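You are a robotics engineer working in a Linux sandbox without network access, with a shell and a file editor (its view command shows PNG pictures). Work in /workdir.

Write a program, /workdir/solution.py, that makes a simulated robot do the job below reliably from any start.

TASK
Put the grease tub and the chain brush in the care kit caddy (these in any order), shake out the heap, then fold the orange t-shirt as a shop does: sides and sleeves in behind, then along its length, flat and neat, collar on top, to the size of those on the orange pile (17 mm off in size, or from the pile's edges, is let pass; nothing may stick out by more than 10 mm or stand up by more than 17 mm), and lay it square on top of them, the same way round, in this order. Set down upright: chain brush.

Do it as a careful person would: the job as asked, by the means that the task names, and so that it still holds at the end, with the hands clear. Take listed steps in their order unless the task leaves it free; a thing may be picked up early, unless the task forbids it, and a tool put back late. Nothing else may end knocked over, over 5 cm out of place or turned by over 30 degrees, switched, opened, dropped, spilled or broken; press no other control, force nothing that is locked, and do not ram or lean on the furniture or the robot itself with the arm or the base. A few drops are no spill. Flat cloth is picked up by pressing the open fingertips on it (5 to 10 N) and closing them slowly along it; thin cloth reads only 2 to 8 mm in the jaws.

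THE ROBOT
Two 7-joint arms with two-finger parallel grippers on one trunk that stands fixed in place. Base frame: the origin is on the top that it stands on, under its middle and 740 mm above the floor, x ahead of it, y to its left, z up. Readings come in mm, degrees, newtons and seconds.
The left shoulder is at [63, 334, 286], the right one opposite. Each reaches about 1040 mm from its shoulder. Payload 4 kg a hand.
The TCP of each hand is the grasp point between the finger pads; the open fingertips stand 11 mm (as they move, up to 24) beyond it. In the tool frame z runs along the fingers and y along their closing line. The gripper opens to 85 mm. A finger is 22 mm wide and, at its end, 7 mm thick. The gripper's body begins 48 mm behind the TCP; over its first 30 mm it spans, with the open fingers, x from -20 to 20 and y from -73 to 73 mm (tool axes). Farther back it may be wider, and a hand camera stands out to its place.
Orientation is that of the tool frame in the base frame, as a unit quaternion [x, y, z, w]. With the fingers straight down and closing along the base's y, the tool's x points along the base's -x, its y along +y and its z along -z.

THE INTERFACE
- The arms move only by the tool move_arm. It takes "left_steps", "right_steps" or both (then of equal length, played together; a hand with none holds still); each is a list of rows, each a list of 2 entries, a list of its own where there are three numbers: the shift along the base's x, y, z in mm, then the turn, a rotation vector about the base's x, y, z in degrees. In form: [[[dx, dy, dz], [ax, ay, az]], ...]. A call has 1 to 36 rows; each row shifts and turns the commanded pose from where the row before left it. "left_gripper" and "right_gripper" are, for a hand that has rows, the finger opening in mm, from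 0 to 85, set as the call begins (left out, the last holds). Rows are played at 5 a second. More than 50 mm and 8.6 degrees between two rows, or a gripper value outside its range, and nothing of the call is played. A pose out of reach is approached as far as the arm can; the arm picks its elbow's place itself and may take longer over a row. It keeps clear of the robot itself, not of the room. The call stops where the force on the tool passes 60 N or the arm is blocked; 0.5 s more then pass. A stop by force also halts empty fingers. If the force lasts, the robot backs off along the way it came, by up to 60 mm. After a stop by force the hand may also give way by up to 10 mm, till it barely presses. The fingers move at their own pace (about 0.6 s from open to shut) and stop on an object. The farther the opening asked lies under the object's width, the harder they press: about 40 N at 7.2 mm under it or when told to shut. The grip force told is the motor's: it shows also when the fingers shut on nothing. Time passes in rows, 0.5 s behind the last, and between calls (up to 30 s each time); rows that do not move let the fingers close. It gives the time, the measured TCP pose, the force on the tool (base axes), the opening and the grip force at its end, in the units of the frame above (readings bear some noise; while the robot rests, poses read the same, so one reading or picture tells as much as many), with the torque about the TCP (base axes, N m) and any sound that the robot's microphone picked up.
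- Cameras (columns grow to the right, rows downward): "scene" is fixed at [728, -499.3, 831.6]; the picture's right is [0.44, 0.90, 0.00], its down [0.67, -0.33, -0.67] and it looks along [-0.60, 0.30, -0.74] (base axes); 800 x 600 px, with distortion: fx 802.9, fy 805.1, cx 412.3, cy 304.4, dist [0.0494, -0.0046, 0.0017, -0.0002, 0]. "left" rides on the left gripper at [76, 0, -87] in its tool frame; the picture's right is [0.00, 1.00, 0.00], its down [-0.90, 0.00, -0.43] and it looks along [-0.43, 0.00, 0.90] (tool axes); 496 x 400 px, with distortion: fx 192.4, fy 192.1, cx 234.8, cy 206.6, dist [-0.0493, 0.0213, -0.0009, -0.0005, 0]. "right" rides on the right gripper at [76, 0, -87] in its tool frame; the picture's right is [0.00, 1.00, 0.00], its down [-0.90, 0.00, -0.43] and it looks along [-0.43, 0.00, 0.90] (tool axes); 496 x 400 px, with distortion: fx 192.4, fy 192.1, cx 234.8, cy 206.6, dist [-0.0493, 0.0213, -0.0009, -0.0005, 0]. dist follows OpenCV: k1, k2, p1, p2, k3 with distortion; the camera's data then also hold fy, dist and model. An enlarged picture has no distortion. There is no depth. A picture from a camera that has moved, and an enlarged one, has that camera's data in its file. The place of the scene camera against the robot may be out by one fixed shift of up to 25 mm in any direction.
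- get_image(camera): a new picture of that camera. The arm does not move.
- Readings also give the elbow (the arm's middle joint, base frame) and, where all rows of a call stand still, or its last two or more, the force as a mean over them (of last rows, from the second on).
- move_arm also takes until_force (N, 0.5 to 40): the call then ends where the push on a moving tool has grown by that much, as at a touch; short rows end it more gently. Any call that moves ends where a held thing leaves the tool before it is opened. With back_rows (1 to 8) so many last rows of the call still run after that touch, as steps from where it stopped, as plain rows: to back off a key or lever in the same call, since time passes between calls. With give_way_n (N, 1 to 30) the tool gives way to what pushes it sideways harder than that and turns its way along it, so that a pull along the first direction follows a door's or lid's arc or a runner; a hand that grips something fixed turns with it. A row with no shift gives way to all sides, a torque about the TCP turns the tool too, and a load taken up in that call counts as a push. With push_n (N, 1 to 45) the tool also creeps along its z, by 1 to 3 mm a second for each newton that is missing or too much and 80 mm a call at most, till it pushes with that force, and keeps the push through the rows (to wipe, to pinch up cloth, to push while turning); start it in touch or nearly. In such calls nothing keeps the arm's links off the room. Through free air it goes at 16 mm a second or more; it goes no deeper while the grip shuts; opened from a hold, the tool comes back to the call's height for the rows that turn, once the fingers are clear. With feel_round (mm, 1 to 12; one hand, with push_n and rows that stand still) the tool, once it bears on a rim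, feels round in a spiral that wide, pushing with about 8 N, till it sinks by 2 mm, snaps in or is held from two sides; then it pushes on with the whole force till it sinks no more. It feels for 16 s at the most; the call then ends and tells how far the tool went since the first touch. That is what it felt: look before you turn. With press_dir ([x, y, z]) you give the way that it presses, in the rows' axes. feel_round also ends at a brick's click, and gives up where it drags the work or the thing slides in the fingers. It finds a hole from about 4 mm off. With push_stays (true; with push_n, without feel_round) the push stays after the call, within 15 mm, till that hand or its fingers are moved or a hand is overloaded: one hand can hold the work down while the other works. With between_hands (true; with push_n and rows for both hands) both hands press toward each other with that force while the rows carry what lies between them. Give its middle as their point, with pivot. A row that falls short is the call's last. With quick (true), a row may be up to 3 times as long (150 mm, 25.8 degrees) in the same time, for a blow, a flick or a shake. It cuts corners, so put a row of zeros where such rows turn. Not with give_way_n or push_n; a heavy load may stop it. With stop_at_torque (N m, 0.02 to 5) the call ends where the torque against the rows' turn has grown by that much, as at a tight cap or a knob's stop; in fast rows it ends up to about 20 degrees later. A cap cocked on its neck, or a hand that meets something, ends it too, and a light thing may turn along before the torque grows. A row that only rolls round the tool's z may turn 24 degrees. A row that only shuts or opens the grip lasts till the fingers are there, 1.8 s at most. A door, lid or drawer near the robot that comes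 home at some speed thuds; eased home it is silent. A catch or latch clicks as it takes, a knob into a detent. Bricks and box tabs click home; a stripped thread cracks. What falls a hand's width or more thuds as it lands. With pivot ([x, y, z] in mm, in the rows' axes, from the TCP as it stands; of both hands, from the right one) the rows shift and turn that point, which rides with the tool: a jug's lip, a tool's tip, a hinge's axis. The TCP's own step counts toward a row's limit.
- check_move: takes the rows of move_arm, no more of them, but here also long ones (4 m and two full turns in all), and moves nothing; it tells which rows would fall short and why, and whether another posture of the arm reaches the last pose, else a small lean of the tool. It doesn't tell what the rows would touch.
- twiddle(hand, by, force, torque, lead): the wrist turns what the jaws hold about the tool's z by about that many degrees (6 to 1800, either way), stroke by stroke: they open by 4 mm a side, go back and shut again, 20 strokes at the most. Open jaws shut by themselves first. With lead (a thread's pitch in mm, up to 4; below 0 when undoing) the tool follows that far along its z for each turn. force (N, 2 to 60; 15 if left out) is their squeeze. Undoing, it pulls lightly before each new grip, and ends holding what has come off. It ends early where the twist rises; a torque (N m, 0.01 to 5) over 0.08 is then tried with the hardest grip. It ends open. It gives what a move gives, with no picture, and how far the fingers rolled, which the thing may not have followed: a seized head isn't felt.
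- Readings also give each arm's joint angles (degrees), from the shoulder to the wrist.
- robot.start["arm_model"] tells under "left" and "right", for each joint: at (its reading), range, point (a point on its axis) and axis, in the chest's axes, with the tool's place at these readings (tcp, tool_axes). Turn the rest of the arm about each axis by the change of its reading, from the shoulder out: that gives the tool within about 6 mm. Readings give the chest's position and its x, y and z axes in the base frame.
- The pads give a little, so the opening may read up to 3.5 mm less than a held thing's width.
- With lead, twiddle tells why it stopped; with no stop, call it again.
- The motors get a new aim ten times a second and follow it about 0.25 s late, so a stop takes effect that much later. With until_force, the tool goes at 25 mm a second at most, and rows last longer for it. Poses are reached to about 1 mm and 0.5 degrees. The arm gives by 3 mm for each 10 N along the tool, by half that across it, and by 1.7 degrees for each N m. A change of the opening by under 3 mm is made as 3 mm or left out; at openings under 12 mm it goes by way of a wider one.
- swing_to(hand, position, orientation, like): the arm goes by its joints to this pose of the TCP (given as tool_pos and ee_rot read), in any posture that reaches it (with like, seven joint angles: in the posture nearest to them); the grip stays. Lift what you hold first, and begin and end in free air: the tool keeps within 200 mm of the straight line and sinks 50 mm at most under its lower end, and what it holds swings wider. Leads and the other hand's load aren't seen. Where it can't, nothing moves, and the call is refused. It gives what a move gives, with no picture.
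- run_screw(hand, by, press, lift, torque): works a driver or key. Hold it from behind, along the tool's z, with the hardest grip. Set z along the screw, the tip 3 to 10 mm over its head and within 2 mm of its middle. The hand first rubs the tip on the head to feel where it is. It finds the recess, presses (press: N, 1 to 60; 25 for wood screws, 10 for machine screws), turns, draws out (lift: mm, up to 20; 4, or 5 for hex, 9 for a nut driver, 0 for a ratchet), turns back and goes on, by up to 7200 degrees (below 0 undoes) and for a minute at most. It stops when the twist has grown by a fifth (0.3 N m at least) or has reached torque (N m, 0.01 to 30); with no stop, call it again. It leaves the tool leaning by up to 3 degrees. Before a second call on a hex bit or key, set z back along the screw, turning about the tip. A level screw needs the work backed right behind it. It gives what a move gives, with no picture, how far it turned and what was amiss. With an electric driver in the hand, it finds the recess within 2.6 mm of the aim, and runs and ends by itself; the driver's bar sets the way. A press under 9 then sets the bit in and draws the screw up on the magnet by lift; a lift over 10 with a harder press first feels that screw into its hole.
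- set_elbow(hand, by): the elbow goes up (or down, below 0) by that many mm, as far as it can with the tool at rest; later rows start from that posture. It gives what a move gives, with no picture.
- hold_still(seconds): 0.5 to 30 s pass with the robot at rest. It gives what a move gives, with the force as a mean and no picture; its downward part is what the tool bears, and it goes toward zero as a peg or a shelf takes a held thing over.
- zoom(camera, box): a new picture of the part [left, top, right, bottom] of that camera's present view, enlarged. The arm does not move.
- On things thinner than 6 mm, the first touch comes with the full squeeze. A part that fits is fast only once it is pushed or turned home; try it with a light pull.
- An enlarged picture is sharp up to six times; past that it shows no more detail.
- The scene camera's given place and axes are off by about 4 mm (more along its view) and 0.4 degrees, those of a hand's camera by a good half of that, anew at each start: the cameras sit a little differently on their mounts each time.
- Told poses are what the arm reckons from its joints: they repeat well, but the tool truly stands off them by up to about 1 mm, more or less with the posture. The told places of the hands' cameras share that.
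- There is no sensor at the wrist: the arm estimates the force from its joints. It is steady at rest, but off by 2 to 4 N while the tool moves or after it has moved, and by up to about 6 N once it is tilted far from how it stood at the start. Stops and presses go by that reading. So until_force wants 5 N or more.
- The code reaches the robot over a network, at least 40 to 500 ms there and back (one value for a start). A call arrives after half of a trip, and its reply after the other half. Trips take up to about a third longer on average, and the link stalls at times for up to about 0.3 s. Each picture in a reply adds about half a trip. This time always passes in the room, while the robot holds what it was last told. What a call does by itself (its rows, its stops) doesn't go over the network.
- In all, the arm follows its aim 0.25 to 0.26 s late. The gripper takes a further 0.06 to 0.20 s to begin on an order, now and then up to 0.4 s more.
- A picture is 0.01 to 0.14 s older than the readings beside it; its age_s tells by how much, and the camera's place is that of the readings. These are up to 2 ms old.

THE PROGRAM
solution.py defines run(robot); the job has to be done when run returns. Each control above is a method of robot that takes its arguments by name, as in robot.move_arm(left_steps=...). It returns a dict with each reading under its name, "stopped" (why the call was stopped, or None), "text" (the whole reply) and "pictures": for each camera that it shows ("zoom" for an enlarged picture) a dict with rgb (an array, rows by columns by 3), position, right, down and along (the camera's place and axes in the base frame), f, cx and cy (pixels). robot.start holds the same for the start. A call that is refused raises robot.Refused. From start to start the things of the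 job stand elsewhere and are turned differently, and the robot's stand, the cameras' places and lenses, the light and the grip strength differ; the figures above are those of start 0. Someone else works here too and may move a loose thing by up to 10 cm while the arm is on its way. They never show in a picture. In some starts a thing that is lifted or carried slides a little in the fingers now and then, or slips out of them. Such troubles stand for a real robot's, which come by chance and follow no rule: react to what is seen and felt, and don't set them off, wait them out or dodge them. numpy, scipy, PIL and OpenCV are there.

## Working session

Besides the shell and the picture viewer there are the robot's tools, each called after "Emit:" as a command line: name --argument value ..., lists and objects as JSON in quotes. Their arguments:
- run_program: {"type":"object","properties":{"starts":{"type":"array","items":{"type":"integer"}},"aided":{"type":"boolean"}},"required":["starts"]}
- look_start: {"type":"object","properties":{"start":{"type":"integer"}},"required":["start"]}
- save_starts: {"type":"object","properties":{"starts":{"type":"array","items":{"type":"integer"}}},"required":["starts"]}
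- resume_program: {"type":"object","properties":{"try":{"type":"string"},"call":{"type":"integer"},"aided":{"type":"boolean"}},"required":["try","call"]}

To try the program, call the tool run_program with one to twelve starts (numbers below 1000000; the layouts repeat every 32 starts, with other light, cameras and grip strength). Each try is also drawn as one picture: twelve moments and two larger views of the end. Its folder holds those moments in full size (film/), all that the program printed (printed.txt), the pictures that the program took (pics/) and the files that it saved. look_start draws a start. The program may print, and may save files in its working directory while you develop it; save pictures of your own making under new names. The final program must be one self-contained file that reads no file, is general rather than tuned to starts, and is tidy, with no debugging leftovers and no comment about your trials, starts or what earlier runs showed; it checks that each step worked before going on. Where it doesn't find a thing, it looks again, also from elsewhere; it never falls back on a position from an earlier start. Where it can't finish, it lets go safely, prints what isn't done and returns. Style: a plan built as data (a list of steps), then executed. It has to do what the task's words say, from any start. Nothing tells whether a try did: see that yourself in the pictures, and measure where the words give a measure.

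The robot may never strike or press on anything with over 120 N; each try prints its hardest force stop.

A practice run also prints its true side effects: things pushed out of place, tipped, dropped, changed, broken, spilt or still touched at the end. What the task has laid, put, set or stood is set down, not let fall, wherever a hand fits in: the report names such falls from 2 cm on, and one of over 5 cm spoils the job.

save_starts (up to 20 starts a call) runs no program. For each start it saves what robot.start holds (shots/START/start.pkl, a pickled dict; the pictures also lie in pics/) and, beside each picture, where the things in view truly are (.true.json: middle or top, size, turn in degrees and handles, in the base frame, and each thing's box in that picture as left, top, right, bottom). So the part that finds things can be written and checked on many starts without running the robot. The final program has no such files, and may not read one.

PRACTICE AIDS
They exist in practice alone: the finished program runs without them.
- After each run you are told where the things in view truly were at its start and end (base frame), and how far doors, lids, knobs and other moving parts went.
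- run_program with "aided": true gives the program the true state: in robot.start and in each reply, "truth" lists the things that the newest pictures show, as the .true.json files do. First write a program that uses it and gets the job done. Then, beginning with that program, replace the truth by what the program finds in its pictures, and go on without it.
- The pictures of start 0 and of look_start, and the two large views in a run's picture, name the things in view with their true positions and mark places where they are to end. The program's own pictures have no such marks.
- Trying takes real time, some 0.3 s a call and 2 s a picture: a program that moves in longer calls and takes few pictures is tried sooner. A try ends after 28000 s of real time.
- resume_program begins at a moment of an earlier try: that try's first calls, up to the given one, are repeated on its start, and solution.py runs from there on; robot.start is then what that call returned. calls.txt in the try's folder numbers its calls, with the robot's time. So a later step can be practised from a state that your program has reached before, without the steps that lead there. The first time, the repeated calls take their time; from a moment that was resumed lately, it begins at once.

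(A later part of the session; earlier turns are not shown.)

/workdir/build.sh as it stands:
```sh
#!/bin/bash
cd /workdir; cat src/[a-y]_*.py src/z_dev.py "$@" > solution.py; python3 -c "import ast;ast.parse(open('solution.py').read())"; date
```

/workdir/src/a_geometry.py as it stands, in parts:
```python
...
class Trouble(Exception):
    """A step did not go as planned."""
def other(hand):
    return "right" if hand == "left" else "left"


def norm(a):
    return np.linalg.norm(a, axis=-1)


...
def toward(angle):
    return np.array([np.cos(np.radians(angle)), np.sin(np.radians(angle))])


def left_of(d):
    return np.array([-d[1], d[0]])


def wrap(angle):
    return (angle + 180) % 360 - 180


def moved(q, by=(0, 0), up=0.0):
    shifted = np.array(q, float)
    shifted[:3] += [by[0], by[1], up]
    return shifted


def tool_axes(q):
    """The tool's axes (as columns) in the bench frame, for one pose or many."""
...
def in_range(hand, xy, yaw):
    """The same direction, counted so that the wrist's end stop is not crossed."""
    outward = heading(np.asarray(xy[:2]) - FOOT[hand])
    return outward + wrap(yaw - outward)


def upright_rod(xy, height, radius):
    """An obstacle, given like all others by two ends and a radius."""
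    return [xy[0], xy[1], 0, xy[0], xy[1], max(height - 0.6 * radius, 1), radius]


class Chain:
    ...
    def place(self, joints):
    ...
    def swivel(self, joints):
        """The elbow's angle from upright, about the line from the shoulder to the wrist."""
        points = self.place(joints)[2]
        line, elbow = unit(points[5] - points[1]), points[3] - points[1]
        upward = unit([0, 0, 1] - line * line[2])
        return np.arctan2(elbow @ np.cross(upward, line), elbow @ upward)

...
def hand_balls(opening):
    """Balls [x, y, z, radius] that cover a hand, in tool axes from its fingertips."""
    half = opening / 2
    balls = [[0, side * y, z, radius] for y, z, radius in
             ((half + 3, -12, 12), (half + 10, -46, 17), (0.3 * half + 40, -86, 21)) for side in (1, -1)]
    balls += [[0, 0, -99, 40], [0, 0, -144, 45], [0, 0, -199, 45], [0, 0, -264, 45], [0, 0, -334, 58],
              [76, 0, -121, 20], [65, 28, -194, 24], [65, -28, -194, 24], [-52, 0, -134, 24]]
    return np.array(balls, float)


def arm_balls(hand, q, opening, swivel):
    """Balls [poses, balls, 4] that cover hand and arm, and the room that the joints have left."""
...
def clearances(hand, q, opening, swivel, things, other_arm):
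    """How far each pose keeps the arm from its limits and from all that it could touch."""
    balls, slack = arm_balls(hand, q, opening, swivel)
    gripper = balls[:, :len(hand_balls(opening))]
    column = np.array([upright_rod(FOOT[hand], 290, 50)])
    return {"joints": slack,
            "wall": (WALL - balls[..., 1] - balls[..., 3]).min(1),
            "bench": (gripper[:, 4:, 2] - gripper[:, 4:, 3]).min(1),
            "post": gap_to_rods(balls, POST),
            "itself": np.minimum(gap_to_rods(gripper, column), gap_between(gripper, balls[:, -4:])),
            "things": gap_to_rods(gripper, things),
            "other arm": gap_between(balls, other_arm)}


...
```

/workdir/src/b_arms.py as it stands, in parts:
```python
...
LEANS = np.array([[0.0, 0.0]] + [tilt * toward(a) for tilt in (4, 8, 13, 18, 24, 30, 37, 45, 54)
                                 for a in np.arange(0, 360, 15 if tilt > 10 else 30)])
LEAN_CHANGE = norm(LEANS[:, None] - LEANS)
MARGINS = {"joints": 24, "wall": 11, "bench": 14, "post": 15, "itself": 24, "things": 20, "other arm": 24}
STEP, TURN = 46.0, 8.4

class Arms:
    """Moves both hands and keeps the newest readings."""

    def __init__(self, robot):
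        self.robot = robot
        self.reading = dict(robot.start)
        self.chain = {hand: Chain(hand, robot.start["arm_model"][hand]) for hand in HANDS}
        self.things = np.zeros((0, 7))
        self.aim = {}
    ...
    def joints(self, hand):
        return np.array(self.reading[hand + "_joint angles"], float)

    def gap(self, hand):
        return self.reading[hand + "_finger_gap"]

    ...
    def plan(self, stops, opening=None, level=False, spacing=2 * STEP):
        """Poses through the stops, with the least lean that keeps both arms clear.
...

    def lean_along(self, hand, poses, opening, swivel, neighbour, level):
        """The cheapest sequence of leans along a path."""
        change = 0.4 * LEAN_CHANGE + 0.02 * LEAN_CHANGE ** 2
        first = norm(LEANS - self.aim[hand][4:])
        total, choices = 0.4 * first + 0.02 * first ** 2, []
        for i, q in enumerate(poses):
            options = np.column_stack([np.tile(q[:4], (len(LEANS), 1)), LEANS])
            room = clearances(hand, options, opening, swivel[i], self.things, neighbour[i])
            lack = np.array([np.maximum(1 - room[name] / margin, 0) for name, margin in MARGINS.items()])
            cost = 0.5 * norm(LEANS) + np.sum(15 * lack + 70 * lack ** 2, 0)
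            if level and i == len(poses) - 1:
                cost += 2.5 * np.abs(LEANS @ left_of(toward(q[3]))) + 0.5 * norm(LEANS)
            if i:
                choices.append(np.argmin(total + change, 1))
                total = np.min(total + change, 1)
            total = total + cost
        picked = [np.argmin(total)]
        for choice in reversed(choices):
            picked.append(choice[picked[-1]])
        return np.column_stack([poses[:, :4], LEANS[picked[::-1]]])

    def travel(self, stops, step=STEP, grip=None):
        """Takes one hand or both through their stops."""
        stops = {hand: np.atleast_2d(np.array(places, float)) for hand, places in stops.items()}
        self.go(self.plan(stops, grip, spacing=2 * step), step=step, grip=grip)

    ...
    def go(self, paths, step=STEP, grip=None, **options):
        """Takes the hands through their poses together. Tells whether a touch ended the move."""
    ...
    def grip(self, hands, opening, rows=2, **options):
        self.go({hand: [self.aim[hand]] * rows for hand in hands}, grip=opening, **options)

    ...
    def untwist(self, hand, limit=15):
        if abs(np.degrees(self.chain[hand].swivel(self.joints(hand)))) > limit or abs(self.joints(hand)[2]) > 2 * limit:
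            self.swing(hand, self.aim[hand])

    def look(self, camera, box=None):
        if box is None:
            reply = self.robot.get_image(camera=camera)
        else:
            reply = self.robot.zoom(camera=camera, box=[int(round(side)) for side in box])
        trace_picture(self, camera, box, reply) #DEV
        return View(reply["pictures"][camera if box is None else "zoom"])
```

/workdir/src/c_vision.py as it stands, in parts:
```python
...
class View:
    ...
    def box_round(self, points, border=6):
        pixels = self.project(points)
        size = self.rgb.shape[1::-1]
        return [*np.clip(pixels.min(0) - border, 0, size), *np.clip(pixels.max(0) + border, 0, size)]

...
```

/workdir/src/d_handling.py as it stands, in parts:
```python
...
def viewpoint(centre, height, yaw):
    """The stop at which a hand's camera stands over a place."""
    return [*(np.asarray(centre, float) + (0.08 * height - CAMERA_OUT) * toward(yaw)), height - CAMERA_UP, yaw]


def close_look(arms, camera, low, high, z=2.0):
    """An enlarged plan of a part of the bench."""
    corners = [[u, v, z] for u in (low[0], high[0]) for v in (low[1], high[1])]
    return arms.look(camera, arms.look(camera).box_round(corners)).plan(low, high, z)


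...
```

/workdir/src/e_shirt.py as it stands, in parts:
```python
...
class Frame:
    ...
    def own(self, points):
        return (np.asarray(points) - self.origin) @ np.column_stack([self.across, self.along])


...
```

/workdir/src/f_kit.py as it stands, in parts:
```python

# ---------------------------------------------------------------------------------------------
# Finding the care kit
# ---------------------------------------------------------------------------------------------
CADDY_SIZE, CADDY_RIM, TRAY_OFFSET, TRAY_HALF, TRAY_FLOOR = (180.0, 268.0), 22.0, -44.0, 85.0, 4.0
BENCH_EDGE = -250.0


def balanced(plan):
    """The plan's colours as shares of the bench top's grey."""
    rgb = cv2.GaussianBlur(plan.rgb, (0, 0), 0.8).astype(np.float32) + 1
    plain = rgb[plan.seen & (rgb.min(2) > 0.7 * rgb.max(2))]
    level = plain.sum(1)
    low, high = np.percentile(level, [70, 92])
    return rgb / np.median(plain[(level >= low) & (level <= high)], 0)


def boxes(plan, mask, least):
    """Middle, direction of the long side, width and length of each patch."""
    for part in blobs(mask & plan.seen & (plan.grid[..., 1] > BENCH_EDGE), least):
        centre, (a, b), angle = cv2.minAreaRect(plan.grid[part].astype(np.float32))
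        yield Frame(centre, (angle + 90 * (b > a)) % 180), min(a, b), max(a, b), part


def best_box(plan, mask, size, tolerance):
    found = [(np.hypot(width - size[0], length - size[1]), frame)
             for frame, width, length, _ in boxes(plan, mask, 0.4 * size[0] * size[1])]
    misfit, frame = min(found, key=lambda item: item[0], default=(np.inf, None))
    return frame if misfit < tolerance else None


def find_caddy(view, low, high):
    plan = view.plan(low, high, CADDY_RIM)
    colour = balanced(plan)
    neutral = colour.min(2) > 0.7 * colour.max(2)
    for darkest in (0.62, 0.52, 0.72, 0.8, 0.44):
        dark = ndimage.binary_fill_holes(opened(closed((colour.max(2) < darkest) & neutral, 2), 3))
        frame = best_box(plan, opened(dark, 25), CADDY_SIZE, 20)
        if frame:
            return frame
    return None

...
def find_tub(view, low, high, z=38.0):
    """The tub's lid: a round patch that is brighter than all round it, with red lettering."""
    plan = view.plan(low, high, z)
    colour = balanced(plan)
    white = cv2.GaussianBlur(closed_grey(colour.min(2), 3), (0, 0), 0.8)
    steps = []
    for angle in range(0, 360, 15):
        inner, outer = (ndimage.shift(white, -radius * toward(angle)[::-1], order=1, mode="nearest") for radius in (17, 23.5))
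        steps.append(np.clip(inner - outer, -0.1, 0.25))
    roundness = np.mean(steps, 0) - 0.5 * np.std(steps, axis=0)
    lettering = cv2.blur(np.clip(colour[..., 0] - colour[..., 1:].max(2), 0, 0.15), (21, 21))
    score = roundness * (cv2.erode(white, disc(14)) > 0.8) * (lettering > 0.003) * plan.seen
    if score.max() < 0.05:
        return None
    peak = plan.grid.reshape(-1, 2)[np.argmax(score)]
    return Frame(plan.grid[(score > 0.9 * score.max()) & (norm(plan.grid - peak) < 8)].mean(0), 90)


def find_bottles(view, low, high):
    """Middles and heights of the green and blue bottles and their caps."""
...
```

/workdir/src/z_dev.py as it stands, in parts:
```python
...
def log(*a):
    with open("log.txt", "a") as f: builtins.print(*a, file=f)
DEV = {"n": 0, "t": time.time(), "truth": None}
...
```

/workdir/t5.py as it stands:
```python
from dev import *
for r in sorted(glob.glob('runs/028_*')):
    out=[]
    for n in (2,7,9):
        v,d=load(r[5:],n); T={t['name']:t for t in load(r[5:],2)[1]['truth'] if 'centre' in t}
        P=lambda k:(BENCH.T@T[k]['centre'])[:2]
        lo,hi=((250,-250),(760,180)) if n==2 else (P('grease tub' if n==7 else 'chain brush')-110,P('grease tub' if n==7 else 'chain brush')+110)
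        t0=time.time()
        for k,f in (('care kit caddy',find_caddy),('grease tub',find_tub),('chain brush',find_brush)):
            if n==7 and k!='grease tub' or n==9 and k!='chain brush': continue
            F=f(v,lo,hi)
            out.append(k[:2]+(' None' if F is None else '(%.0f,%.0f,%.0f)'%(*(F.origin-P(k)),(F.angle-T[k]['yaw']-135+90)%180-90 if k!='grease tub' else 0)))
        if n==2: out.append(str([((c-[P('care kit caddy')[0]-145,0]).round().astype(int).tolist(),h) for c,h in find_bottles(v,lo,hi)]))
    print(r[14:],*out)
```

```bash
cd /workdir && python3 - <<'EOF'
s=open('src/a_geometry.py').read()
s=s.replace('''    balls = [[0, side * y, z, radius] for y, z, radius in
             ((half + 3, -12, 12), (half + 10, -46, 17), (0.3 * half + 40, -86, 21)) for side in (1, -1)]
''','''    balls = [[x, side * y, z, radius] for side in (1, -1) for x, y, z, radius in
             ((6, half + 3, -6, 6), (-6, half + 3, -6, 6), (0, half + 3, -24, 12), (0, half + 10, -46, 17))]
    balls += [[0, side * (0.3 * half + 40), -86, 21] for side in (1, -1)]
''').replace("(gripper[:, 4:, 2] - gripper[:, 4:, 3])","(gripper[:, 8:, 2] - gripper[:, 8:, 3])")
open('src/a_geometry.py','w').write(s)
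s=open('src/b_arms.py').read()
s=s.replace('"things": 20,','"things": 12,')
s=s.replace('''            options = np.column_stack([np.tile(q[:4], (len(LEANS), 1)), LEANS])
            room = clearances(hand, options, opening, swivel[i], self.things, neighbour[i])
            lack = np.array([np.maximum(1 - room[name] / margin, 0) for name, margin in MARGINS.items()])
            cost = 0.5 * norm(LEANS) + np.sum(15 * lack + 70 * lack ** 2, 0)
''','''            cost = self.strain(hand, with_leans(q), opening, swivel[i], neighbour[i])
''')
s=s.replace('''    def lean_along(''','''    def strain(self, hand, poses, opening, swivel, neighbour):
        """What speaks against each of some poses: its lean, and all that it comes too near to."""
        room = clearances(hand, poses, opening, swivel, self.things, neighbour)
        lack = np.array([np.maximum(1 - room[name] / margin, 0) for name, margin in MARGINS.items()])
        return 0.5 * norm(poses[:, 4:]) + np.sum(15 * lack + 70 * lack ** 2, 0)

    def other_arm(self, hand):
        hand = other(hand)
        return arm_balls(hand, self.aim[hand], self.gap(hand), self.chain[hand].swivel(self.joints(hand)))[0][0]

    def lean_along(''')
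s=s.replace('''class Arms:''','''def with_leans(stop):
    return np.column_stack([np.tile(stop[:4], (len(LEANS), 1)), LEANS])


class Arms:''')
open('src/b_arms.py','w').write(s)
s=open('src/f_kit.py').read()
s=s.replace("(lettering > 0.003)","(lettering > 0.002)").replace("score.max() < 0.05","score.max() < 0.02")
s+='''

# ---------------------------------------------------------------------------------------------
# Putting things in the caddy
# ---------------------------------------------------------------------------------------------
KIT_AREA = ((220.0, BENCH_EDGE), (780.0, 200.0))
TUB = {"name": "grease tub", "find": find_tub, "size": (40, 40, 38), "turns": range(0, 360, 15), "spot": (-30, 35)}
BRUSH = {"name": "chain brush", "find": find_brush, "size": (20, 60, 36), "turns": (0, 180), "spot": (25, -30)}


def bottle_rods(centre, height):
    if height < 50:
        return [upright_rod(centre, height, 9)]
    return [upright_rod(centre, 0.7 * height, 17), upright_rod(centre, height, 6)]


def caddy_rods(caddy):
    corners = caddy.place(np.array([-1, 1, 1, -1, -1]) * (CADDY_SIZE[0] / 2 - 4), np.array([-1, -1, 1, 1, -1]) * (CADDY_SIZE[1] / 2 - 4))
    return [[*a, CADDY_RIM - 5, *b, CADDY_RIM - 5, 5] for a, b in zip(corners, corners[1:])]


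def thing_rods(thing, frame):
    width, length, height = thing["size"]
    ends = frame.place(0, np.array([-1, 1]) * (length - width + 1) / 2)
    return [[*ends[0], z, *ends[1], z, width / 2 + 2] for z in (width / 2, height - width / 3)]


def look_over_kit(job):
    """Finds the caddy, the bottles and the things that belong in the caddy."""
    arms = job.arms
    for centre, height, yaw in (((490, -40), 470, 90), ((540, -60), 430, 60), ((450, -20), 500, 110)):
        arms.travel({"right": [moved(arms.aim["right"][:4], up=max(150 - arms.aim["right"][2], 0)), viewpoint(centre, height, yaw)]})
        arms.untwist("right")
        view = close_view(arms, "right", *KIT_AREA, CADDY_RIM)
        caddy = find_caddy(view, *KIT_AREA)
        bottles = list(find_bottles(view, *KIT_AREA))
        places = {thing["name"]: thing["find"](view, *KIT_AREA) for thing in (TUB, BRUSH)}
        if caddy and all(places.values()):
            job.caddy, job.bottles, job.places = caddy, bottles, places
            return
    raise Trouble("the caddy, the tub or the brush is not in view")


def kit_rods(job, but=None):
    rods = caddy_rods(job.caddy) + [rod for bottle in job.bottles for rod in bottle_rods(*bottle)]
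    return np.array(rods + [rod for thing in (TUB, BRUSH) if thing is not but for rod in thing_rods(thing, job.places[thing["name"]])])


def in_tray(job, frame):
    return np.all(np.abs(job.caddy.own(frame.origin) - [0, TRAY_OFFSET]) < TRAY_HALF - 15)


def backed_off(q, by):
    """The pose drawn back along the fingers."""
    back = np.array(q, float)
    back[..., :3] -= by * tool_axes(q)[..., 2]
    return back


def choose_grasp(arms, thing, frame, opening):
    """The clearest way to take a standing thing by its sides."""
    yaws = [in_range("right", frame.origin, frame.angle + turn) for turn in thing["turns"]]
    poses = np.vstack([with_leans([*frame.origin, z, yaw]) for yaw in yaws for z in (12, 18, 24)])
    sideways = np.abs(np.sum(poses[:, 4:] * left_of(toward(poses[:, 3])).T, 1))
    cost = sum(arms.strain("right", backed_off(poses, by), opening, 0, arms.other_arm("right")) for by in (0, 30)) / 2
    cost += 3 * sideways + 0.8 * poses[:, 2] + 0.04 * np.abs(poses[:, 3] - arms.aim["right"][3])
    return poses[np.argmin(cost)]


def hover_over(job, thing, opening):
    """Brings the open hand over a thing, until a last look shows it still in place. Gives the grasp."""
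    arms, frame = job.arms, job.places[thing["name"]]
    for _ in range(4):
        grasp = choose_grasp(arms, thing, frame, opening)
        hover = backed_off(grasp, 80)
        path = arms.plan({"right": [moved(hover[:4], up=70)]}, opening)["right"]
        arms.go({"right": [*path[:-1], backed_off(grasp, 150), hover]}, grip=opening)
        area = frame.origin - 130, frame.origin + 130
        seen = thing["find"](arms.look("right"), *area)
        log("hover", thing["name"], grasp.round(), seen and (seen.origin - frame.origin).round(1)) #DEV
        if seen is None:
            raise Trouble("the %s is no longer where it was seen" % thing["name"])
        shift, turn = seen.origin - frame.origin, wrap(2 * (seen.angle - frame.angle)) / 2
        if norm(shift) < 9 and abs(turn) < 10:
            return moved(grasp, shift)
        frame = seen
    raise Trouble("the %s does not stay in place" % thing["name"])


def carrying_height(job, thing, start, end):
    """How high a thing has to be lifted to pass over all that stands on its way."""
    way = np.linspace(start, end, 30)
    tops = [rod[5] + rod[6] for rod in kit_rods(job, thing)
            if norm(way[:, None] - np.linspace(rod[:2], rod[3:5], 20)).min() < rod[6] + thing["size"][1] / 2 + 4]
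    return max(tops + [CADDY_RIM]) + 12


def stow(job, thing):
    """Stands a thing in the caddy's tray, and looks whether it is there."""
    arms, width = job.arms, thing["size"][0]
    arms.things = kit_rods(job, thing)
    opening = width + 20
    grasp = hover_over(job, thing, opening)
    arms.go({"right": [backed_off(grasp, 35), grasp]}, step=[STEP, 20])
    arms.grip(["right"], width - 7, rows=3)
    if abs(arms.gap("right") - width) > 5:
        raise Trouble("the %s is not in the jaws" % thing["name"])
    spot = job.caddy.place(thing["spot"][0], thing["spot"][1] + TRAY_OFFSET)
    lifted = moved(grasp, up=carrying_height(job, thing, grasp[:2], spot))
    over = moved(lifted, spot - grasp[:2])
    arms.go({"right": [lifted, lifted, over, over]}, step=35)
    arms.go({"right": moved(grasp, spot - grasp[:2], TRAY_FLOOR - 4)}, step=5, until_force=7)
    arms.grip(["right"], opening)
    arms.go({"right": backed_off(arms.aim["right"], 110)})
    look_over_kit(job)
    if not in_tray(job, job.places[thing["name"]]):
        raise Trouble("the %s is not in the caddy" % thing["name"])
'''
open('src/f_kit.py','w').write(s)
s=open('src/d_handling.py').read()
s=s.replace('''def close_look(arms, camera, low, high, z=2.0):
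    """An enlarged plan of a part of the bench."""
    corners = [[u, v, z] for u in (low[0], high[0]) for v in (low[1], high[1])]
    return arms.look(camera, arms.look(camera).box_round(corners)).plan(low, high, z)
''','''def close_view(arms, camera, low, high, z):
    """An enlarged picture of a part of the bench."""
    corners = [[u, v, z] for u in (low[0], high[0]) for v in (low[1], high[1])]
    return arms.look(camera, arms.look(camera).box_round(corners))


def close_look(arms, camera, low, high, z=2.0):
    return close_view(arms, camera, low, high, z).plan(low, high, z)
''')
open('src/d_handling.py','w').write(s)
EOF
python3 t5.py | cut -c1-60
cat > ex9.py <<'EOF'


class Job:
    pass


def run(robot):
    job = Job()
    job.arms = arms = Arms(robot)
    arms.travel({"left": [40, 200, 380, -80]}, grip=40)
    look_over_kit(job)
    for thing in (TUB, BRUSH):
        for attempt in range(3):
            try:
                stow(job, thing)
                break
            except Trouble as trouble:
                print("TROUBLE", trouble)
                log("TROUBLE", trouble)
                arms.grip(["right"], 60)
                arms.go({"right": backed_off(arms.aim["right"], 80)})
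                look_over_kit(job)
EOF
./build.sh ex9.py
```

```text
32 ca(-2,7,0) gr(2,3,0) ch(2,3,2) [([-2, 117], 98), ([2, 52]
33 ca(-2,11,0) gr(0,4,0) ch(0,4,-0) [([0, 119], 98), ([0, 54
34 ca(-4,5,0) gr(-3,-2,0) ch(-2,-3,-0) [([-5, 111], 98), ([-
35 ca(-3,6,0) gr(-0,2,0) ch(-0,2,-2) [([-3, 115], 98), ([0, 
40 ca(-2,8,0) gr(-3,2,0) ch(-4,0,-0) [([-4, 119], 98), ([-3,
45 ca(1,8,0) gr(2,1,0) ch(1,1,1) [([-2, 114], 98), ([0, 50],
49 ca(-1,8,0) gr(2,-1,0) ch(3,-1,-1) [([3, 112], 98), ([3, 4
53 ca(-4,6,0) gr(-4,-0,0) ch(-5,-0,-0) [([-7, 115], 98), ([-
60 ca(-1,10,0) gr(-2,3,0) ch(-2,2,-1) [([-4, 118], 98), ([-2
61 ca(-2,5,0) gr(-1,-1,0) ch(0,0,0) [([-3, 114], 98), ([-1, 
62 ca(2,5,0) gr(4,-0,0) ch(4,-0,-3) [([1, 113], 98), ([3, 48
63 ca(-3,5,0) gr(-4,0,0) ch(-5,-1,-1) [([-7, 116], 98), ([-5
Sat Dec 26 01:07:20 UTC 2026
```

Emit:
run_program --starts '[0,3,16,1,2,5,6,13,17,24,29,31]' --aided true

```text
start 0: the program ran to its end; ended at 96 s after 64 calls; force stops 0; side effects: none; picture: runs/029_start0/film.png
truly, at the start (base frame, mm): grease tub middle [244.0, -254.0, 19.0], turned -53.0 degrees; care kit caddy top [268.0, -436.0, 4.0], turned -45.0 degrees; chain brush middle [182.0, -317.0, 18.0], turned -50.0 degrees; orange t-shirt middle [267.0, 55.0, 22.0], its own corners (two of the hem, then the upper outer ends) [[224.0, 89.0, 3.0], [274.0, 54.0, 2.0], [227.0, -3.0, 1.0], [350.0, 146.0, 2.0]], the middle of its top edge [320.0, 30.0, 2.0], 22% lying open; yellow polishing cloth middle [482.0, -190.0, 16.0], its own corners [[506.0, -205.0, 1.0], [440.0, -266.0, 1.0], [548.0, -249.0, 48.0], [583.0, -112.0, 1.0]], 27% lying open; care kit caddy middle [299.0, -405.0, 11.0], turned -45.0 degrees; wash bottle middle [329.0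, -170.0, 49.0], turned -45.0 degrees; oil bottle middle [285.0, -214.0, 44.0], turned -45.0 degrees; bottle cap middle [142.0, -357.0, 10.0], turned -45.0 degrees; bottle cap middle [108.0, -391.0, 10.0], turned -45.0 degrees
truly, at the end (base frame, mm): grease tub middle [319.0, -426.0, 23.0], turned -52.0 degrees; care kit caddy top [268.0, -436.0, 4.0], turned -45.0 degrees; chain brush middle [231.0, -434.0, 22.0], turned -50.0 degrees; orange t-shirt middle [267.0, 55.0, 22.0], its own corners (two of the hem, then the upper outer ends) [[224.0, 89.0, 3.0], [274.0, 54.0, 2.0], [227.0, -3.0, 1.0], [350.0, 146.0, 2.0]], the middle of its top edge [320.0, 30.0, 2.0], 22% lying open; care kit caddy middle [299.0, -405.0, 11.0], turned -45.0 degrees; oil bottle middle [285.0, -214.0, 44.0], turned -45.0 degrees; bottle cap middle [142.0, -357.0, 10.0], turned -45.0 degrees; bottle cap middle [108.0, -391.0, 10.0], turned -45.0 degrees; wash bottle middle [329.0, -170.0, 49.0], turned -45.0 degrees
TROUBLE the grease tub is not in the caddy
TROUBLE the grease tub is not in the caddy
TROUBLE the grease tub is not in the caddy

start 3: the program crashed; ended at 23 s after 11 calls; force stops 0; side effects: none; picture: runs/029_start3/film.png
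truly, at the start (base frame, mm): grease tub middle [246.0, -273.0, 19.0], turned -40.0 degrees; care kit caddy top [268.0, -436.0, 4.0], turned -45.0 degrees; chain brush middle [191.0, -323.0, 18.0], turned -43.0 degrees; orange t-shirt middle [372.0, 0.0, 22.0], its own corners (two of the hem, then the upper outer ends) [[321.0, 22.0, 3.0], [379.0, 0.0, 2.0], [347.0, -66.0, 1.0], [429.0, 109.0, 2.0]], the middle of its top edge [429.0, -11.0, 2.0], 22% lying open; care kit caddy middle [299.0, -405.0, 11.0], turned -45.0 degrees; yellow polishing cloth middle [482.0, -190.0, 16.0], its own corners [[506.0, -205.0, 1.0], [440.0, -266.0, 1.0], [548.0, -249.0, 48.0], [583.0, -112.0, 1.0]], 27% lying open; wash bottle middle [329.0, -170.0, 49.0], turned -45.0 degrees; oil bottle middle [285.0, -214.0, 44.0], turned -45.0 degrees; bottle cap middle [142.0, -357.0, 10.0], turned -45.0 degrees; bottle cap middle [108.0, -391.0, 10.0], turned -45.0 degrees
truly, at the end (base frame, mm): grease tub middle [246.0, -273.0, 19.0], turned -40.0 degrees; care kit caddy top [268.0, -436.0, 4.0], turned -45.0 degrees; chain brush middle [191.0, -323.0, 18.0], turned -43.0 degrees; orange t-shirt middle [372.0, 0.0, 22.0], its own corners (two of the hem, then the upper outer ends) [[321.0, 22.0, 3.0], [379.0, 0.0, 2.0], [347.0, -66.0, 1.0], [429.0, 109.0, 2.0]], the middle of its top edge [429.0, -11.0, 2.0], 22% lying open; oil bottle middle [285.0, -214.0, 44.0], turned -45.0 degrees; care kit caddy middle [299.0, -405.0, 11.0], turned -45.0 degrees; wash bottle middle [329.0, -170.0, 49.0], turned -45.0 degrees; bottle cap middle [142.0, -357.0, 10.0], turned -45.0 degrees; bottle cap middle [108.0, -391.0, 10.0], turned -45.0 degrees
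Traceback (most recent call last):
  File "solution.py", line 965, in run
    look_over_kit(job)
    ~~~~~~~~~~~~~^^^^^
  File "solution.py", line 816, in look_over_kit
    raise Trouble("the caddy, the tub or the brush is not in view")
<run_path>.Trouble: the caddy, the tub or the brush is not in view

start 16: the program crashed; ended at 20 s after 11 calls; force stops 0; side effects: none; picture: runs/029_start16/film.png
truly, at the start (base frame, mm): grease tub middle [251.0, -258.0, 19.0], turned -53.0 degrees; care kit caddy top [268.0, -436.0, 4.0], turned -45.0 degrees; chain brush middle [195.0, -305.0, 18.0], turned -58.0 degrees; orange t-shirt middle [290.0, 35.0, 22.0], its own corners (two of the hem, then the upper outer ends) [[249.0, 72.0, 3.0], [297.0, 33.0, 2.0], [247.0, -20.0, 1.0], [378.0, 121.0, 1.0]], the middle of its top edge [341.0, 7.0, 2.0], 22% lying open; care kit caddy middle [299.0, -405.0, 11.0], turned -45.0 degrees; wash bottle middle [329.0, -170.0, 49.0], turned -45.0 degrees; yellow polishing cloth middle [482.0, -190.0, 16.0], its own corners [[506.0, -205.0, 1.0], [440.0, -266.0, 1.0], [548.0, -249.0, 48.0], [583.0, -112.0, 1.0]], 27% lying open; oil bottle middle [285.0, -214.0, 44.0], turned -45.0 degrees; bottle cap middle [142.0, -357.0, 10.0], turned -45.0 degrees
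truly, at the end (base frame, mm): grease tub middle [251.0, -258.0, 19.0], turned -53.0 degrees; care kit caddy top [268.0, -436.0, 4.0], turned -45.0 degrees; chain brush middle [195.0, -305.0, 18.0], turned -58.0 degrees; orange t-shirt middle [290.0, 35.0, 22.0], its own corners (two of the hem, then the upper outer ends) [[249.0, 72.0, 3.0], [297.0, 33.0, 2.0], [247.0, -20.0, 1.0], [378.0, 121.0, 1.0]], the middle of its top edge [341.0, 7.0, 2.0], 22% lying open; oil bottle middle [285.0, -214.0, 44.0], turned -45.0 degrees; care kit caddy middle [299.0, -405.0, 11.0], turned -45.0 degrees; wash bottle middle [329.0, -170.0, 49.0], turned -45.0 degrees; bottle cap middle [142.0, -357.0, 10.0], turned -45.0 degrees; bottle cap middle [108.0, -391.0, 10.0], turned -45.0 degrees
Traceback (most recent call last):
  File "solution.py", line 965, in run
    look_over_kit(job)
    ~~~~~~~~~~~~~^^^^^
  File "solution.py", line 816, in look_over_kit
    raise Trouble("the caddy, the tub or the brush is not in view")
<run_path>.Trouble: the caddy, the tub or the brush is not in view

start 1: the program ran to its end; ended at 66 s after 35 calls; force stops 0; side effects: none; picture: runs/029_start1/film.png
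truly, at the start (base frame, mm): grease tub middle [354.0, -359.0, 19.0], turned -55.0 degrees; care kit caddy top [375.0, -542.0, 4.0], turned -45.0 degrees; chain brush middle [296.0, -424.0, 18.0], turned -60.0 degrees; orange t-shirt middle [402.0, -88.0, 22.0], its own corners (two of the hem, then the upper outer ends) [[354.0, -59.0, 3.0], [409.0, -89.0, 2.0], [368.0, -150.0, 1.0], [473.0, 12.0, 2.0]], the middle of its top edge [457.0, -107.0, 2.0], 22% lying open; care kit caddy middle [405.0, -511.0, 11.0], turned -45.0 degrees; oil bottle middle [391.0, -320.0, 44.0], turned -45.0 degrees; bottle cap middle [248.0, -463.0, 10.0], turned -45.0 degrees; wash bottle middle [435.0, -276.0, 49.0], turned -45.0 degrees; bottle cap middle [214.0, -497.0, 10.0], turned -45.0 degrees; yellow polishing cloth middle [588.0, -296.0, 16.0], its own corners [[612.0, -311.0, 1.0], [546.0, -372.0, 1.0], [654.0, -355.0, 48.0], [689.0, -218.0, 1.0]], 27% lying open
truly, at the end (base frame, mm): grease tub middle [425.0, -533.0, 23.0], turned -55.0 degrees; care kit caddy top [375.0, -542.0, 4.0], turned -45.0 degrees; chain brush middle [340.0, -539.0, 22.0], turned -61.0 degrees; orange t-shirt middle [402.0, -88.0, 22.0], its own corners (two of the hem, then the upper outer ends) [[354.0, -59.0, 3.0], [409.0, -89.0, 2.0], [368.0, -150.0, 1.0], [473.0, 12.0, 2.0]], the middle of its top edge [457.0, -107.0, 2.0], 22% lying open; oil bottle middle [391.0, -320.0, 44.0], turned -45.0 degrees; bottle cap middle [248.0, -463.0, 10.0], turned -45.0 degrees; bottle cap middle [214.0, -497.0, 10.0], turned -45.0 degrees; wash bottle middle [435.0, -276.0, 49.0], turned -45.0 degrees; care kit caddy middle [405.0, -511.0, 11.0], turned -45.0 degrees
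TROUBLE the chain brush is not in the jaws

start 2: the program ran to its end; ended at 65 s after 35 calls; force stops 0; side effects: none; picture: runs/029_start2/film.png
truly, at the start (base frame, mm): grease tub middle [289.0, -304.0, 19.0], turned -46.0 degrees; care kit caddy top [304.0, -471.0, 4.0], turned -45.0 degrees; chain brush middle [212.0, -334.0, 18.0], turned -53.0 degrees; orange t-shirt middle [325.0, 12.0, 22.0], its own corners (two of the hem, then the upper outer ends) [[270.0, 20.0, 3.0], [331.0, 15.0, 2.0], [319.0, -58.0, 1.0], [350.0, 133.0, 2.0]], the middle of its top edge [382.0, 17.0, 2.0], 22% lying open; care kit caddy middle [334.0, -441.0, 11.0], turned -45.0 degrees; wash bottle middle [364.0, -206.0, 49.0], turned -45.0 degrees; yellow polishing cloth middle [517.0, -226.0, 16.0], its own corners [[541.0, -240.0, 1.0], [475.0, -301.0, 1.0], [583.0, -285.0, 48.0], [618.0, -148.0, 1.0]], 27% lying open; oil bottle middle [320.0, -250.0, 44.0], turned -45.0 degrees; bottle cap middle [177.0, -392.0, 10.0], turned -45.0 degrees
truly, at the end (base frame, mm): grease tub middle [353.0, -465.0, 23.0], turned -45.0 degrees; care kit caddy top [304.0, -471.0, 4.0], turned -45.0 degrees; chain brush middle [269.0, -471.0, 22.0], turned -54.0 degrees; orange t-shirt middle [325.0, 12.0, 22.0], its own corners (two of the hem, then the upper outer ends) [[270.0, 20.0, 3.0], [331.0, 15.0, 2.0], [319.0, -58.0, 1.0], [350.0, 133.0, 2.0]], the middle of its top edge [382.0, 17.0, 2.0], 22% lying open; oil bottle middle [320.0, -250.0, 44.0], turned -45.0 degrees; care kit caddy middle [334.0, -441.0, 11.0], turned -45.0 degrees; bottle cap middle [177.0, -392.0, 10.0], turned -45.0 degrees; bottle cap middle [144.0, -426.0, 10.0], turned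 -45.0 degrees; wash bottle middle [364.0, -206.0, 49.0], turned -45.0 degrees
TROUBLE the grease tub is not in the jaws

start 5: the program ran to its end; ended at 41 s after 26 calls; force stops 0; side effects: none; picture: runs/029_start5/film.png
truly, at the start (base frame, mm): grease tub middle [275.0, -295.0, 19.0], turned -45.0 degrees; care kit caddy top [304.0, -471.0, 4.0], turned -45.0 degrees; chain brush middle [236.0, -365.0, 18.0], turned -43.0 degrees; orange t-shirt middle [350.0, 29.0, 22.0], its own corners (two of the hem, then the upper outer ends) [[310.0, 68.0, 3.0], [357.0, 27.0, 2.0], [304.0, -24.0, 1.0], [442.0, 111.0, 1.0]], the middle of its top edge [400.0, -1.0, 2.0], 22% lying open; care kit caddy middle [335.0, -440.0, 11.0], turned -45.0 degrees; wash bottle middle [364.0, -206.0, 49.0], turned -45.0 degrees; oil bottle middle [320.0, -250.0, 44.0], turned -45.0 degrees; bottle cap middle [178.0, -392.0, 10.0], turned -45.0 degrees; yellow polishing cloth middle [517.0, -225.0, 16.0], its own corners [[541.0, -240.0, 1.0], [476.0, -301.0, 1.0], [583.0, -285.0, 48.0], [618.0, -147.0, 1.0]], 27% lying open; bottle cap middle [144.0, -426.0, 10.0], turned -45.0 degrees
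truly, at the end (base frame, mm): grease tub middle [352.0, -464.0, 23.0], turned -45.0 degrees; care kit caddy top [304.0, -471.0, 4.0], turned -45.0 degrees; chain brush middle [270.0, -469.0, 22.0], turned -44.0 degrees; orange t-shirt middle [350.0, 29.0, 22.0], its own corners (two of the hem, then the upper outer ends) [[310.0, 68.0, 3.0], [357.0, 27.0, 2.0], [304.0, -24.0, 1.0], [442.0, 111.0, 1.0]], the middle of its top edge [400.0, -1.0, 2.0], 22% lying open; oil bottle middle [320.0, -250.0, 44.0], turned -45.0 degrees; care kit caddy middle [335.0, -440.0, 11.0], turned -45.0 degrees; bottle cap middle [178.0, -392.0, 10.0], turned -45.0 degrees; bottle cap middle [144.0, -426.0, 10.0], turned -45.0 degrees; wash bottle middle [364.0, -206.0, 49.0], turned -45.0 degrees

start 6: the program ran to its end; ended at 63 s after 35 calls; force stops 0; side effects: none; picture: runs/029_start6/film.png
truly, at the start (base frame, mm): grease tub middle [278.0, -289.0, 19.0], turned -22.0 degrees; care kit caddy top [304.0, -471.0, 4.0], turned -45.0 degrees; chain brush middle [235.0, -355.0, 18.0], turned -61.0 degrees; orange t-shirt middle [308.0, -2.0, 22.0], its own corners (two of the hem, then the upper outer ends) [[259.0, 24.0, 3.0], [315.0, -2.0, 2.0], [279.0, -66.0, 1.0], [373.0, 103.0, 2.0]], the middle of its top edge [364.0, -17.0, 2.0], 22% lying open; yellow polishing cloth middle [517.0, -226.0, 16.0], its own corners [[541.0, -240.0, 1.0], [475.0, -301.0, 1.0], [583.0, -285.0, 48.0], [618.0, -148.0, 1.0]], 27% lying open; wash bottle middle [364.0, -206.0, 49.0], turned -45.0 degrees; care kit caddy middle [334.0, -441.0, 11.0], turned -45.0 degrees; oil bottle middle [320.0, -250.0, 44.0], turned -45.0 degrees; bottle cap middle [177.0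, -392.0, 10.0], turned -45.0 degrees; bottle cap middle [144.0, -426.0, 10.0], turned -45.0 degrees
truly, at the end (base frame, mm): grease tub middle [356.0, -466.0, 23.0], turned -25.0 degrees; care kit caddy top [304.0, -471.0, 4.0], turned -45.0 degrees; chain brush middle [272.0, -473.0, 22.0], turned -61.0 degrees; orange t-shirt middle [308.0, -2.0, 22.0], its own corners (two of the hem, then the upper outer ends) [[259.0, 24.0, 3.0], [315.0, -2.0, 2.0], [279.0, -66.0, 1.0], [373.0, 103.0, 2.0]], the middle of its top edge [364.0, -17.0, 2.0], 22% lying open; oil bottle middle [320.0, -250.0, 44.0], turned -45.0 degrees; care kit caddy middle [334.0, -441.0, 11.0], turned -45.0 degrees; bottle cap middle [177.0, -392.0, 10.0], turned -45.0 degrees; bottle cap middle [144.0, -426.0, 10.0], turned -45.0 degrees; wash bottle middle [364.0, -206.0, 49.0], turned -45.0 degrees
TROUBLE the grease tub is not in the jaws

start 13: the program ran to its end; ended at 46 s after 26 calls; force stops 0; side effects: none; picture: runs/029_start13/film.png
truly, at the start (base frame, mm): grease tub middle [274.0, -300.0, 19.0], turned -55.0 degrees; care kit caddy top [304.0, -471.0, 4.0], turned -45.0 degrees; chain brush middle [239.0, -363.0, 18.0], turned -43.0 degrees; orange t-shirt middle [337.0, 16.0, 22.0], its own corners (two of the hem, then the upper outer ends) [[290.0, 47.0, 3.0], [344.0, 16.0, 2.0], [301.0, -44.0, 1.0], [411.0, 115.0, 2.0]], the middle of its top edge [391.0, -4.0, 2.0], 22% lying open; wash bottle middle [364.0, -206.0, 49.0], turned -45.0 degrees; care kit caddy middle [335.0, -440.0, 11.0], turned -45.0 degrees; yellow polishing cloth middle [517.0, -225.0, 16.0], its own corners [[541.0, -240.0, 1.0], [476.0, -301.0, 1.0],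 [583.0, -285.0, 48.0], [618.0, -147.0, 1.0]], 27% lying open; oil bottle middle [320.0, -250.0, 44.0], turned -45.0 degrees
truly, at the end (base frame, mm): grease tub middle [351.0, -463.0, 23.0], turned -55.0 degrees; care kit caddy top [304.0, -471.0, 4.0], turned -45.0 degrees; chain brush middle [267.0, -466.0, 22.0], turned -43.0 degrees; orange t-shirt middle [337.0, 16.0, 22.0], its own corners (two of the hem, then the upper outer ends) [[290.0, 47.0, 3.0], [344.0, 16.0, 2.0], [301.0, -44.0, 1.0], [411.0, 115.0, 2.0]], the middle of its top edge [391.0, -4.0, 2.0], 22% lying open; oil bottle middle [320.0, -250.0, 44.0], turned -45.0 degrees; care kit caddy middle [335.0, -440.0, 11.0], turned -45.0 degrees; bottle cap middle [178.0, -392.0, 10.0], turned -45.0 degrees; bottle cap middle [144.0, -426.0, 10.0], turned -45.0 degrees; wash bottle middle [364.0, -206.0, 49.0], turned -45.0 degrees

start 17: the program ran to its end; ended at 42 s after 26 calls; force stops 0; side effects: none; picture: runs/029_start17/film.png
truly, at the start (base frame, mm): grease tub middle [356.0, -370.0, 19.0], turned -90.0 degrees; care kit caddy top [374.0, -542.0, 4.0], turned -45.0 degrees; chain brush middle [293.0, -427.0, 18.0], turned -72.0 degrees; orange t-shirt middle [448.0, -73.0, 22.0], its own corners (two of the hem, then the upper outer ends) [[399.0, -47.0, 3.0], [455.0, -72.0, 2.0], [420.0, -137.0, 1.0], [512.0, 33.0, 2.0]], the middle of its top edge [504.0, -87.0, 2.0], 22% lying open; care kit caddy middle [405.0, -511.0, 11.0], turned -45.0 degrees; bottle cap middle [248.0, -463.0, 10.0], turned -45.0 degrees; wash bottle middle [435.0, -276.0, 49.0], turned -45.0 degrees; bottle cap middle [214.0, -497.0, 10.0], turned -45.0 degrees; oil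 bottle middle [391.0, -320.0, 44.0], turned -45.0 degrees; yellow polishing cloth middle [588.0, -296.0, 16.0], its own corners [[612.0, -311.0, 1.0], [546.0, -372.0, 1.0], [654.0, -356.0, 48.0], [689.0, -218.0, 1.0]], 27% lying open
truly, at the end (base frame, mm): grease tub middle [423.0, -530.0, 23.0], turned -90.0 degrees; care kit caddy top [374.0, -542.0, 4.0], turned -45.0 degrees; chain brush middle [340.0, -536.0, 22.0], turned -73.0 degrees; orange t-shirt middle [448.0, -73.0, 22.0], its own corners (two of the hem, then the upper outer ends) [[399.0, -47.0, 3.0], [455.0, -72.0, 2.0], [420.0, -137.0, 1.0], [512.0, 33.0, 2.0]], the middle of its top edge [504.0, -87.0, 2.0], 22% lying open; oil bottle middle [391.0, -320.0, 44.0], turned -45.0 degrees; bottle cap middle [248.0, -463.0, 10.0], turned -45.0 degrees; bottle cap middle [214.0, -497.0, 10.0], turned -45.0 degrees; wash bottle middle [435.0, -276.0, 49.0], turned -45.0 degrees; care kit caddy middle [405.0, -511.0, 11.0], turned -45.0 degrees

start 24: the program ran to its end; ended at 45 s after 26 calls; force stops 0; side effects: none; picture: runs/029_start24/film.png
truly, at the start (base frame, mm): grease tub middle [282.0, -292.0, 19.0], turned -41.0 degrees; care kit caddy top [304.0, -471.0, 4.0], turned -45.0 degrees; chain brush middle [242.0, -362.0, 18.0], turned -52.0 degrees; orange t-shirt middle [308.0, 20.0, 22.0], its own corners (two of the hem, then the upper outer ends) [[256.0, 42.0, 3.0], [315.0, 21.0, 2.0], [284.0, -46.0, 1.0], [362.0, 130.0, 2.0]], the middle of its top edge [365.0, 10.0, 2.0], 22% lying open; care kit caddy middle [334.0, -441.0, 11.0], turned -45.0 degrees; wash bottle middle [364.0, -206.0, 49.0], turned -45.0 degrees; yellow polishing cloth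 middle [517.0, -226.0, 16.0], its own corners [[541.0, -240.0, 1.0], [475.0, -301.0, 1.0], [583.0, -285.0, 48.0], [618.0, -148.0, 1.0]], 27% lying open; oil bottle middle [320.0, -250.0, 44.0], turned -45.0 degrees; bottle cap middle [177.0, -392.0, 10.0], turned -45.0 degrees
truly, at the end (base frame, mm): grease tub middle [356.0, -463.0, 23.0], turned -34.0 degrees; care kit caddy top [304.0, -471.0, 4.0], turned -45.0 degrees; chain brush middle [273.0, -471.0, 22.0], turned -52.0 degrees; orange t-shirt middle [308.0, 20.0, 22.0], its own corners (two of the hem, then the upper outer ends) [[256.0, 42.0, 3.0], [315.0, 21.0, 2.0], [284.0, -46.0, 1.0], [362.0, 130.0, 2.0]], the middle of its top edge [365.0, 10.0, 2.0], 22% lying open; oil bottle middle [320.0, -250.0, 44.0], turned -45.0 degrees; care kit caddy middle [334.0, -441.0, 11.0], turned -45.0 degrees; bottle cap middle [177.0, -392.0, 10.0], turned -45.0 degrees; bottle cap middle [144.0, -426.0, 10.0], turned -45.0 degrees; wash bottle middle [364.0, -206.0, 49.0], turned -45.0 degrees

start 29: the program ran to its end; ended at 54 s after 26 calls; force stops 0; side effects: none; picture: runs/029_start29/film.png
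truly, at the start (base frame, mm): grease tub middle [285.0, -303.0, 19.0], turned -41.0 degrees; care kit caddy top [304.0, -471.0, 4.0], turned -45.0 degrees; chain brush middle [206.0, -336.0, 18.0], turned -121.0 degrees; orange t-shirt middle [354.0, 29.0, 22.0], its own corners (two of the hem, then the upper outer ends) [[303.0, 51.0, 3.0], [361.0, 29.0, 2.0], [329.0, -37.0, 1.0], [411.0, 138.0, 2.0]], the middle of its top edge [411.0, 18.0, 2.0], 22% lying open; care kit caddy middle [334.0, -441.0, 11.0], turned -45.0 degrees; wash bottle middle [364.0, -206.0, 49.0], turned -45.0 degrees; yellow polishing cloth middle [517.0, -226.0, 16.0], its own corners [[541.0, -240.0, 1.0], [475.0, -301.0, 1.0], [583.0, -285.0, 48.0], [618.0, -148.0, 1.0]], 27% lying open; oil bottle middle [320.0, -250.0, 44.0], turned -45.0 degrees; bottle cap middle [177.0, -392.0, 10.0], turned -45.0 degrees; bottle cap middle [144.0, -426.0, 10.0], turned -45.0 degrees
truly, at the end (base frame, mm): grease tub middle [355.0, -463.0, 23.0], turned -41.0 degrees; care kit caddy top [304.0, -471.0, 4.0], turned -45.0 degrees; chain brush middle [268.0, -468.0, 22.0], turned -121.0 degrees; orange t-shirt middle [354.0, 29.0, 22.0], its own corners (two of the hem, then the upper outer ends) [[303.0, 51.0, 3.0], [361.0, 29.0, 2.0], [329.0, -37.0, 1.0], [411.0, 138.0, 2.0]], the middle of its top edge [411.0, 18.0, 2.0], 22% lying open; oil bottle middle [320.0, -250.0, 44.0], turned -45.0 degrees; care kit caddy middle [334.0, -441.0, 11.0], turned -45.0 degrees; bottle cap middle [177.0, -392.0, 10.0], turned -45.0 degrees; bottle cap middle [144.0, -426.0, 10.0], turned -45.0 degrees; wash bottle middle [364.0, -206.0, 49.0], turned -45.0 degrees

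start 31: the program ran to its end; ended at 71 s after 35 calls; force stops 0; side effects: none; picture: runs/029_start31/film.png
truly, at the start (base frame, mm): grease tub middle [291.0, -299.0, 19.0], turned -44.0 degrees; care kit caddy top [304.0, -471.0, 4.0], turned -45.0 degrees; chain brush middle [235.0, -352.0, 18.0], turned -38.0 degrees; orange t-shirt middle [319.0, -14.0, 22.0], its own corners (two of the hem, then the upper outer ends) [[270.0, 13.0, 3.0], [326.0, -14.0, 2.0], [288.0, -77.0, 1.0], [385.0, 90.0, 1.0]], the middle of its top edge [374.0, -30.0, 2.0], 22% lying open; care kit caddy middle [334.0, -441.0, 11.0], turned -45.0 degrees; wash bottle middle [364.0, -206.0, 49.0], turned -45.0 degrees; yellow polishing cloth middle [517.0, -226.0, 16.0], its own corners [[541.0, -240.0, 1.0], [475.0, -301.0, 1.0], [583.0, -285.0, 48.0], [618.0, -148.0, 1.0]], 27% lying open; oil bottle middle [320.0, -250.0, 44.0], turned -45.0 degrees; bottle cap middle [177.0, -392.0, 10.0], turned -45.0 degrees; bottle cap middle [144.0, -426.0, 10.0], turned -45.0 degrees
truly, at the end (base frame, mm): grease tub middle [353.0, -463.0, 23.0], turned -44.0 degrees; care kit caddy top [304.0, -471.0, 4.0], turned -45.0 degrees; chain brush middle [269.0, -469.0, 22.0], turned -27.0 degrees; orange t-shirt middle [319.0, -14.0, 22.0], its own corners (two of the hem, then the upper outer ends) [[270.0, 13.0, 3.0], [326.0, -14.0, 2.0], [288.0, -77.0, 1.0], [385.0, 90.0, 1.0]], the middle of its top edge [374.0, -30.0, 2.0], 22% lying open; oil bottle middle [320.0, -250.0, 44.0], turned -45.0 degrees; care kit caddy middle [334.0, -441.0, 11.0], turned -45.0 degrees; bottle cap middle [177.0, -392.0, 10.0], turned -45.0 degrees; bottle cap middle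 [144.0, -426.0, 10.0], turned -45.0 degrees; wash bottle middle [364.0, -206.0, 49.0], turned -45.0 degrees
TROUBLE the chain brush is not in the jaws
```

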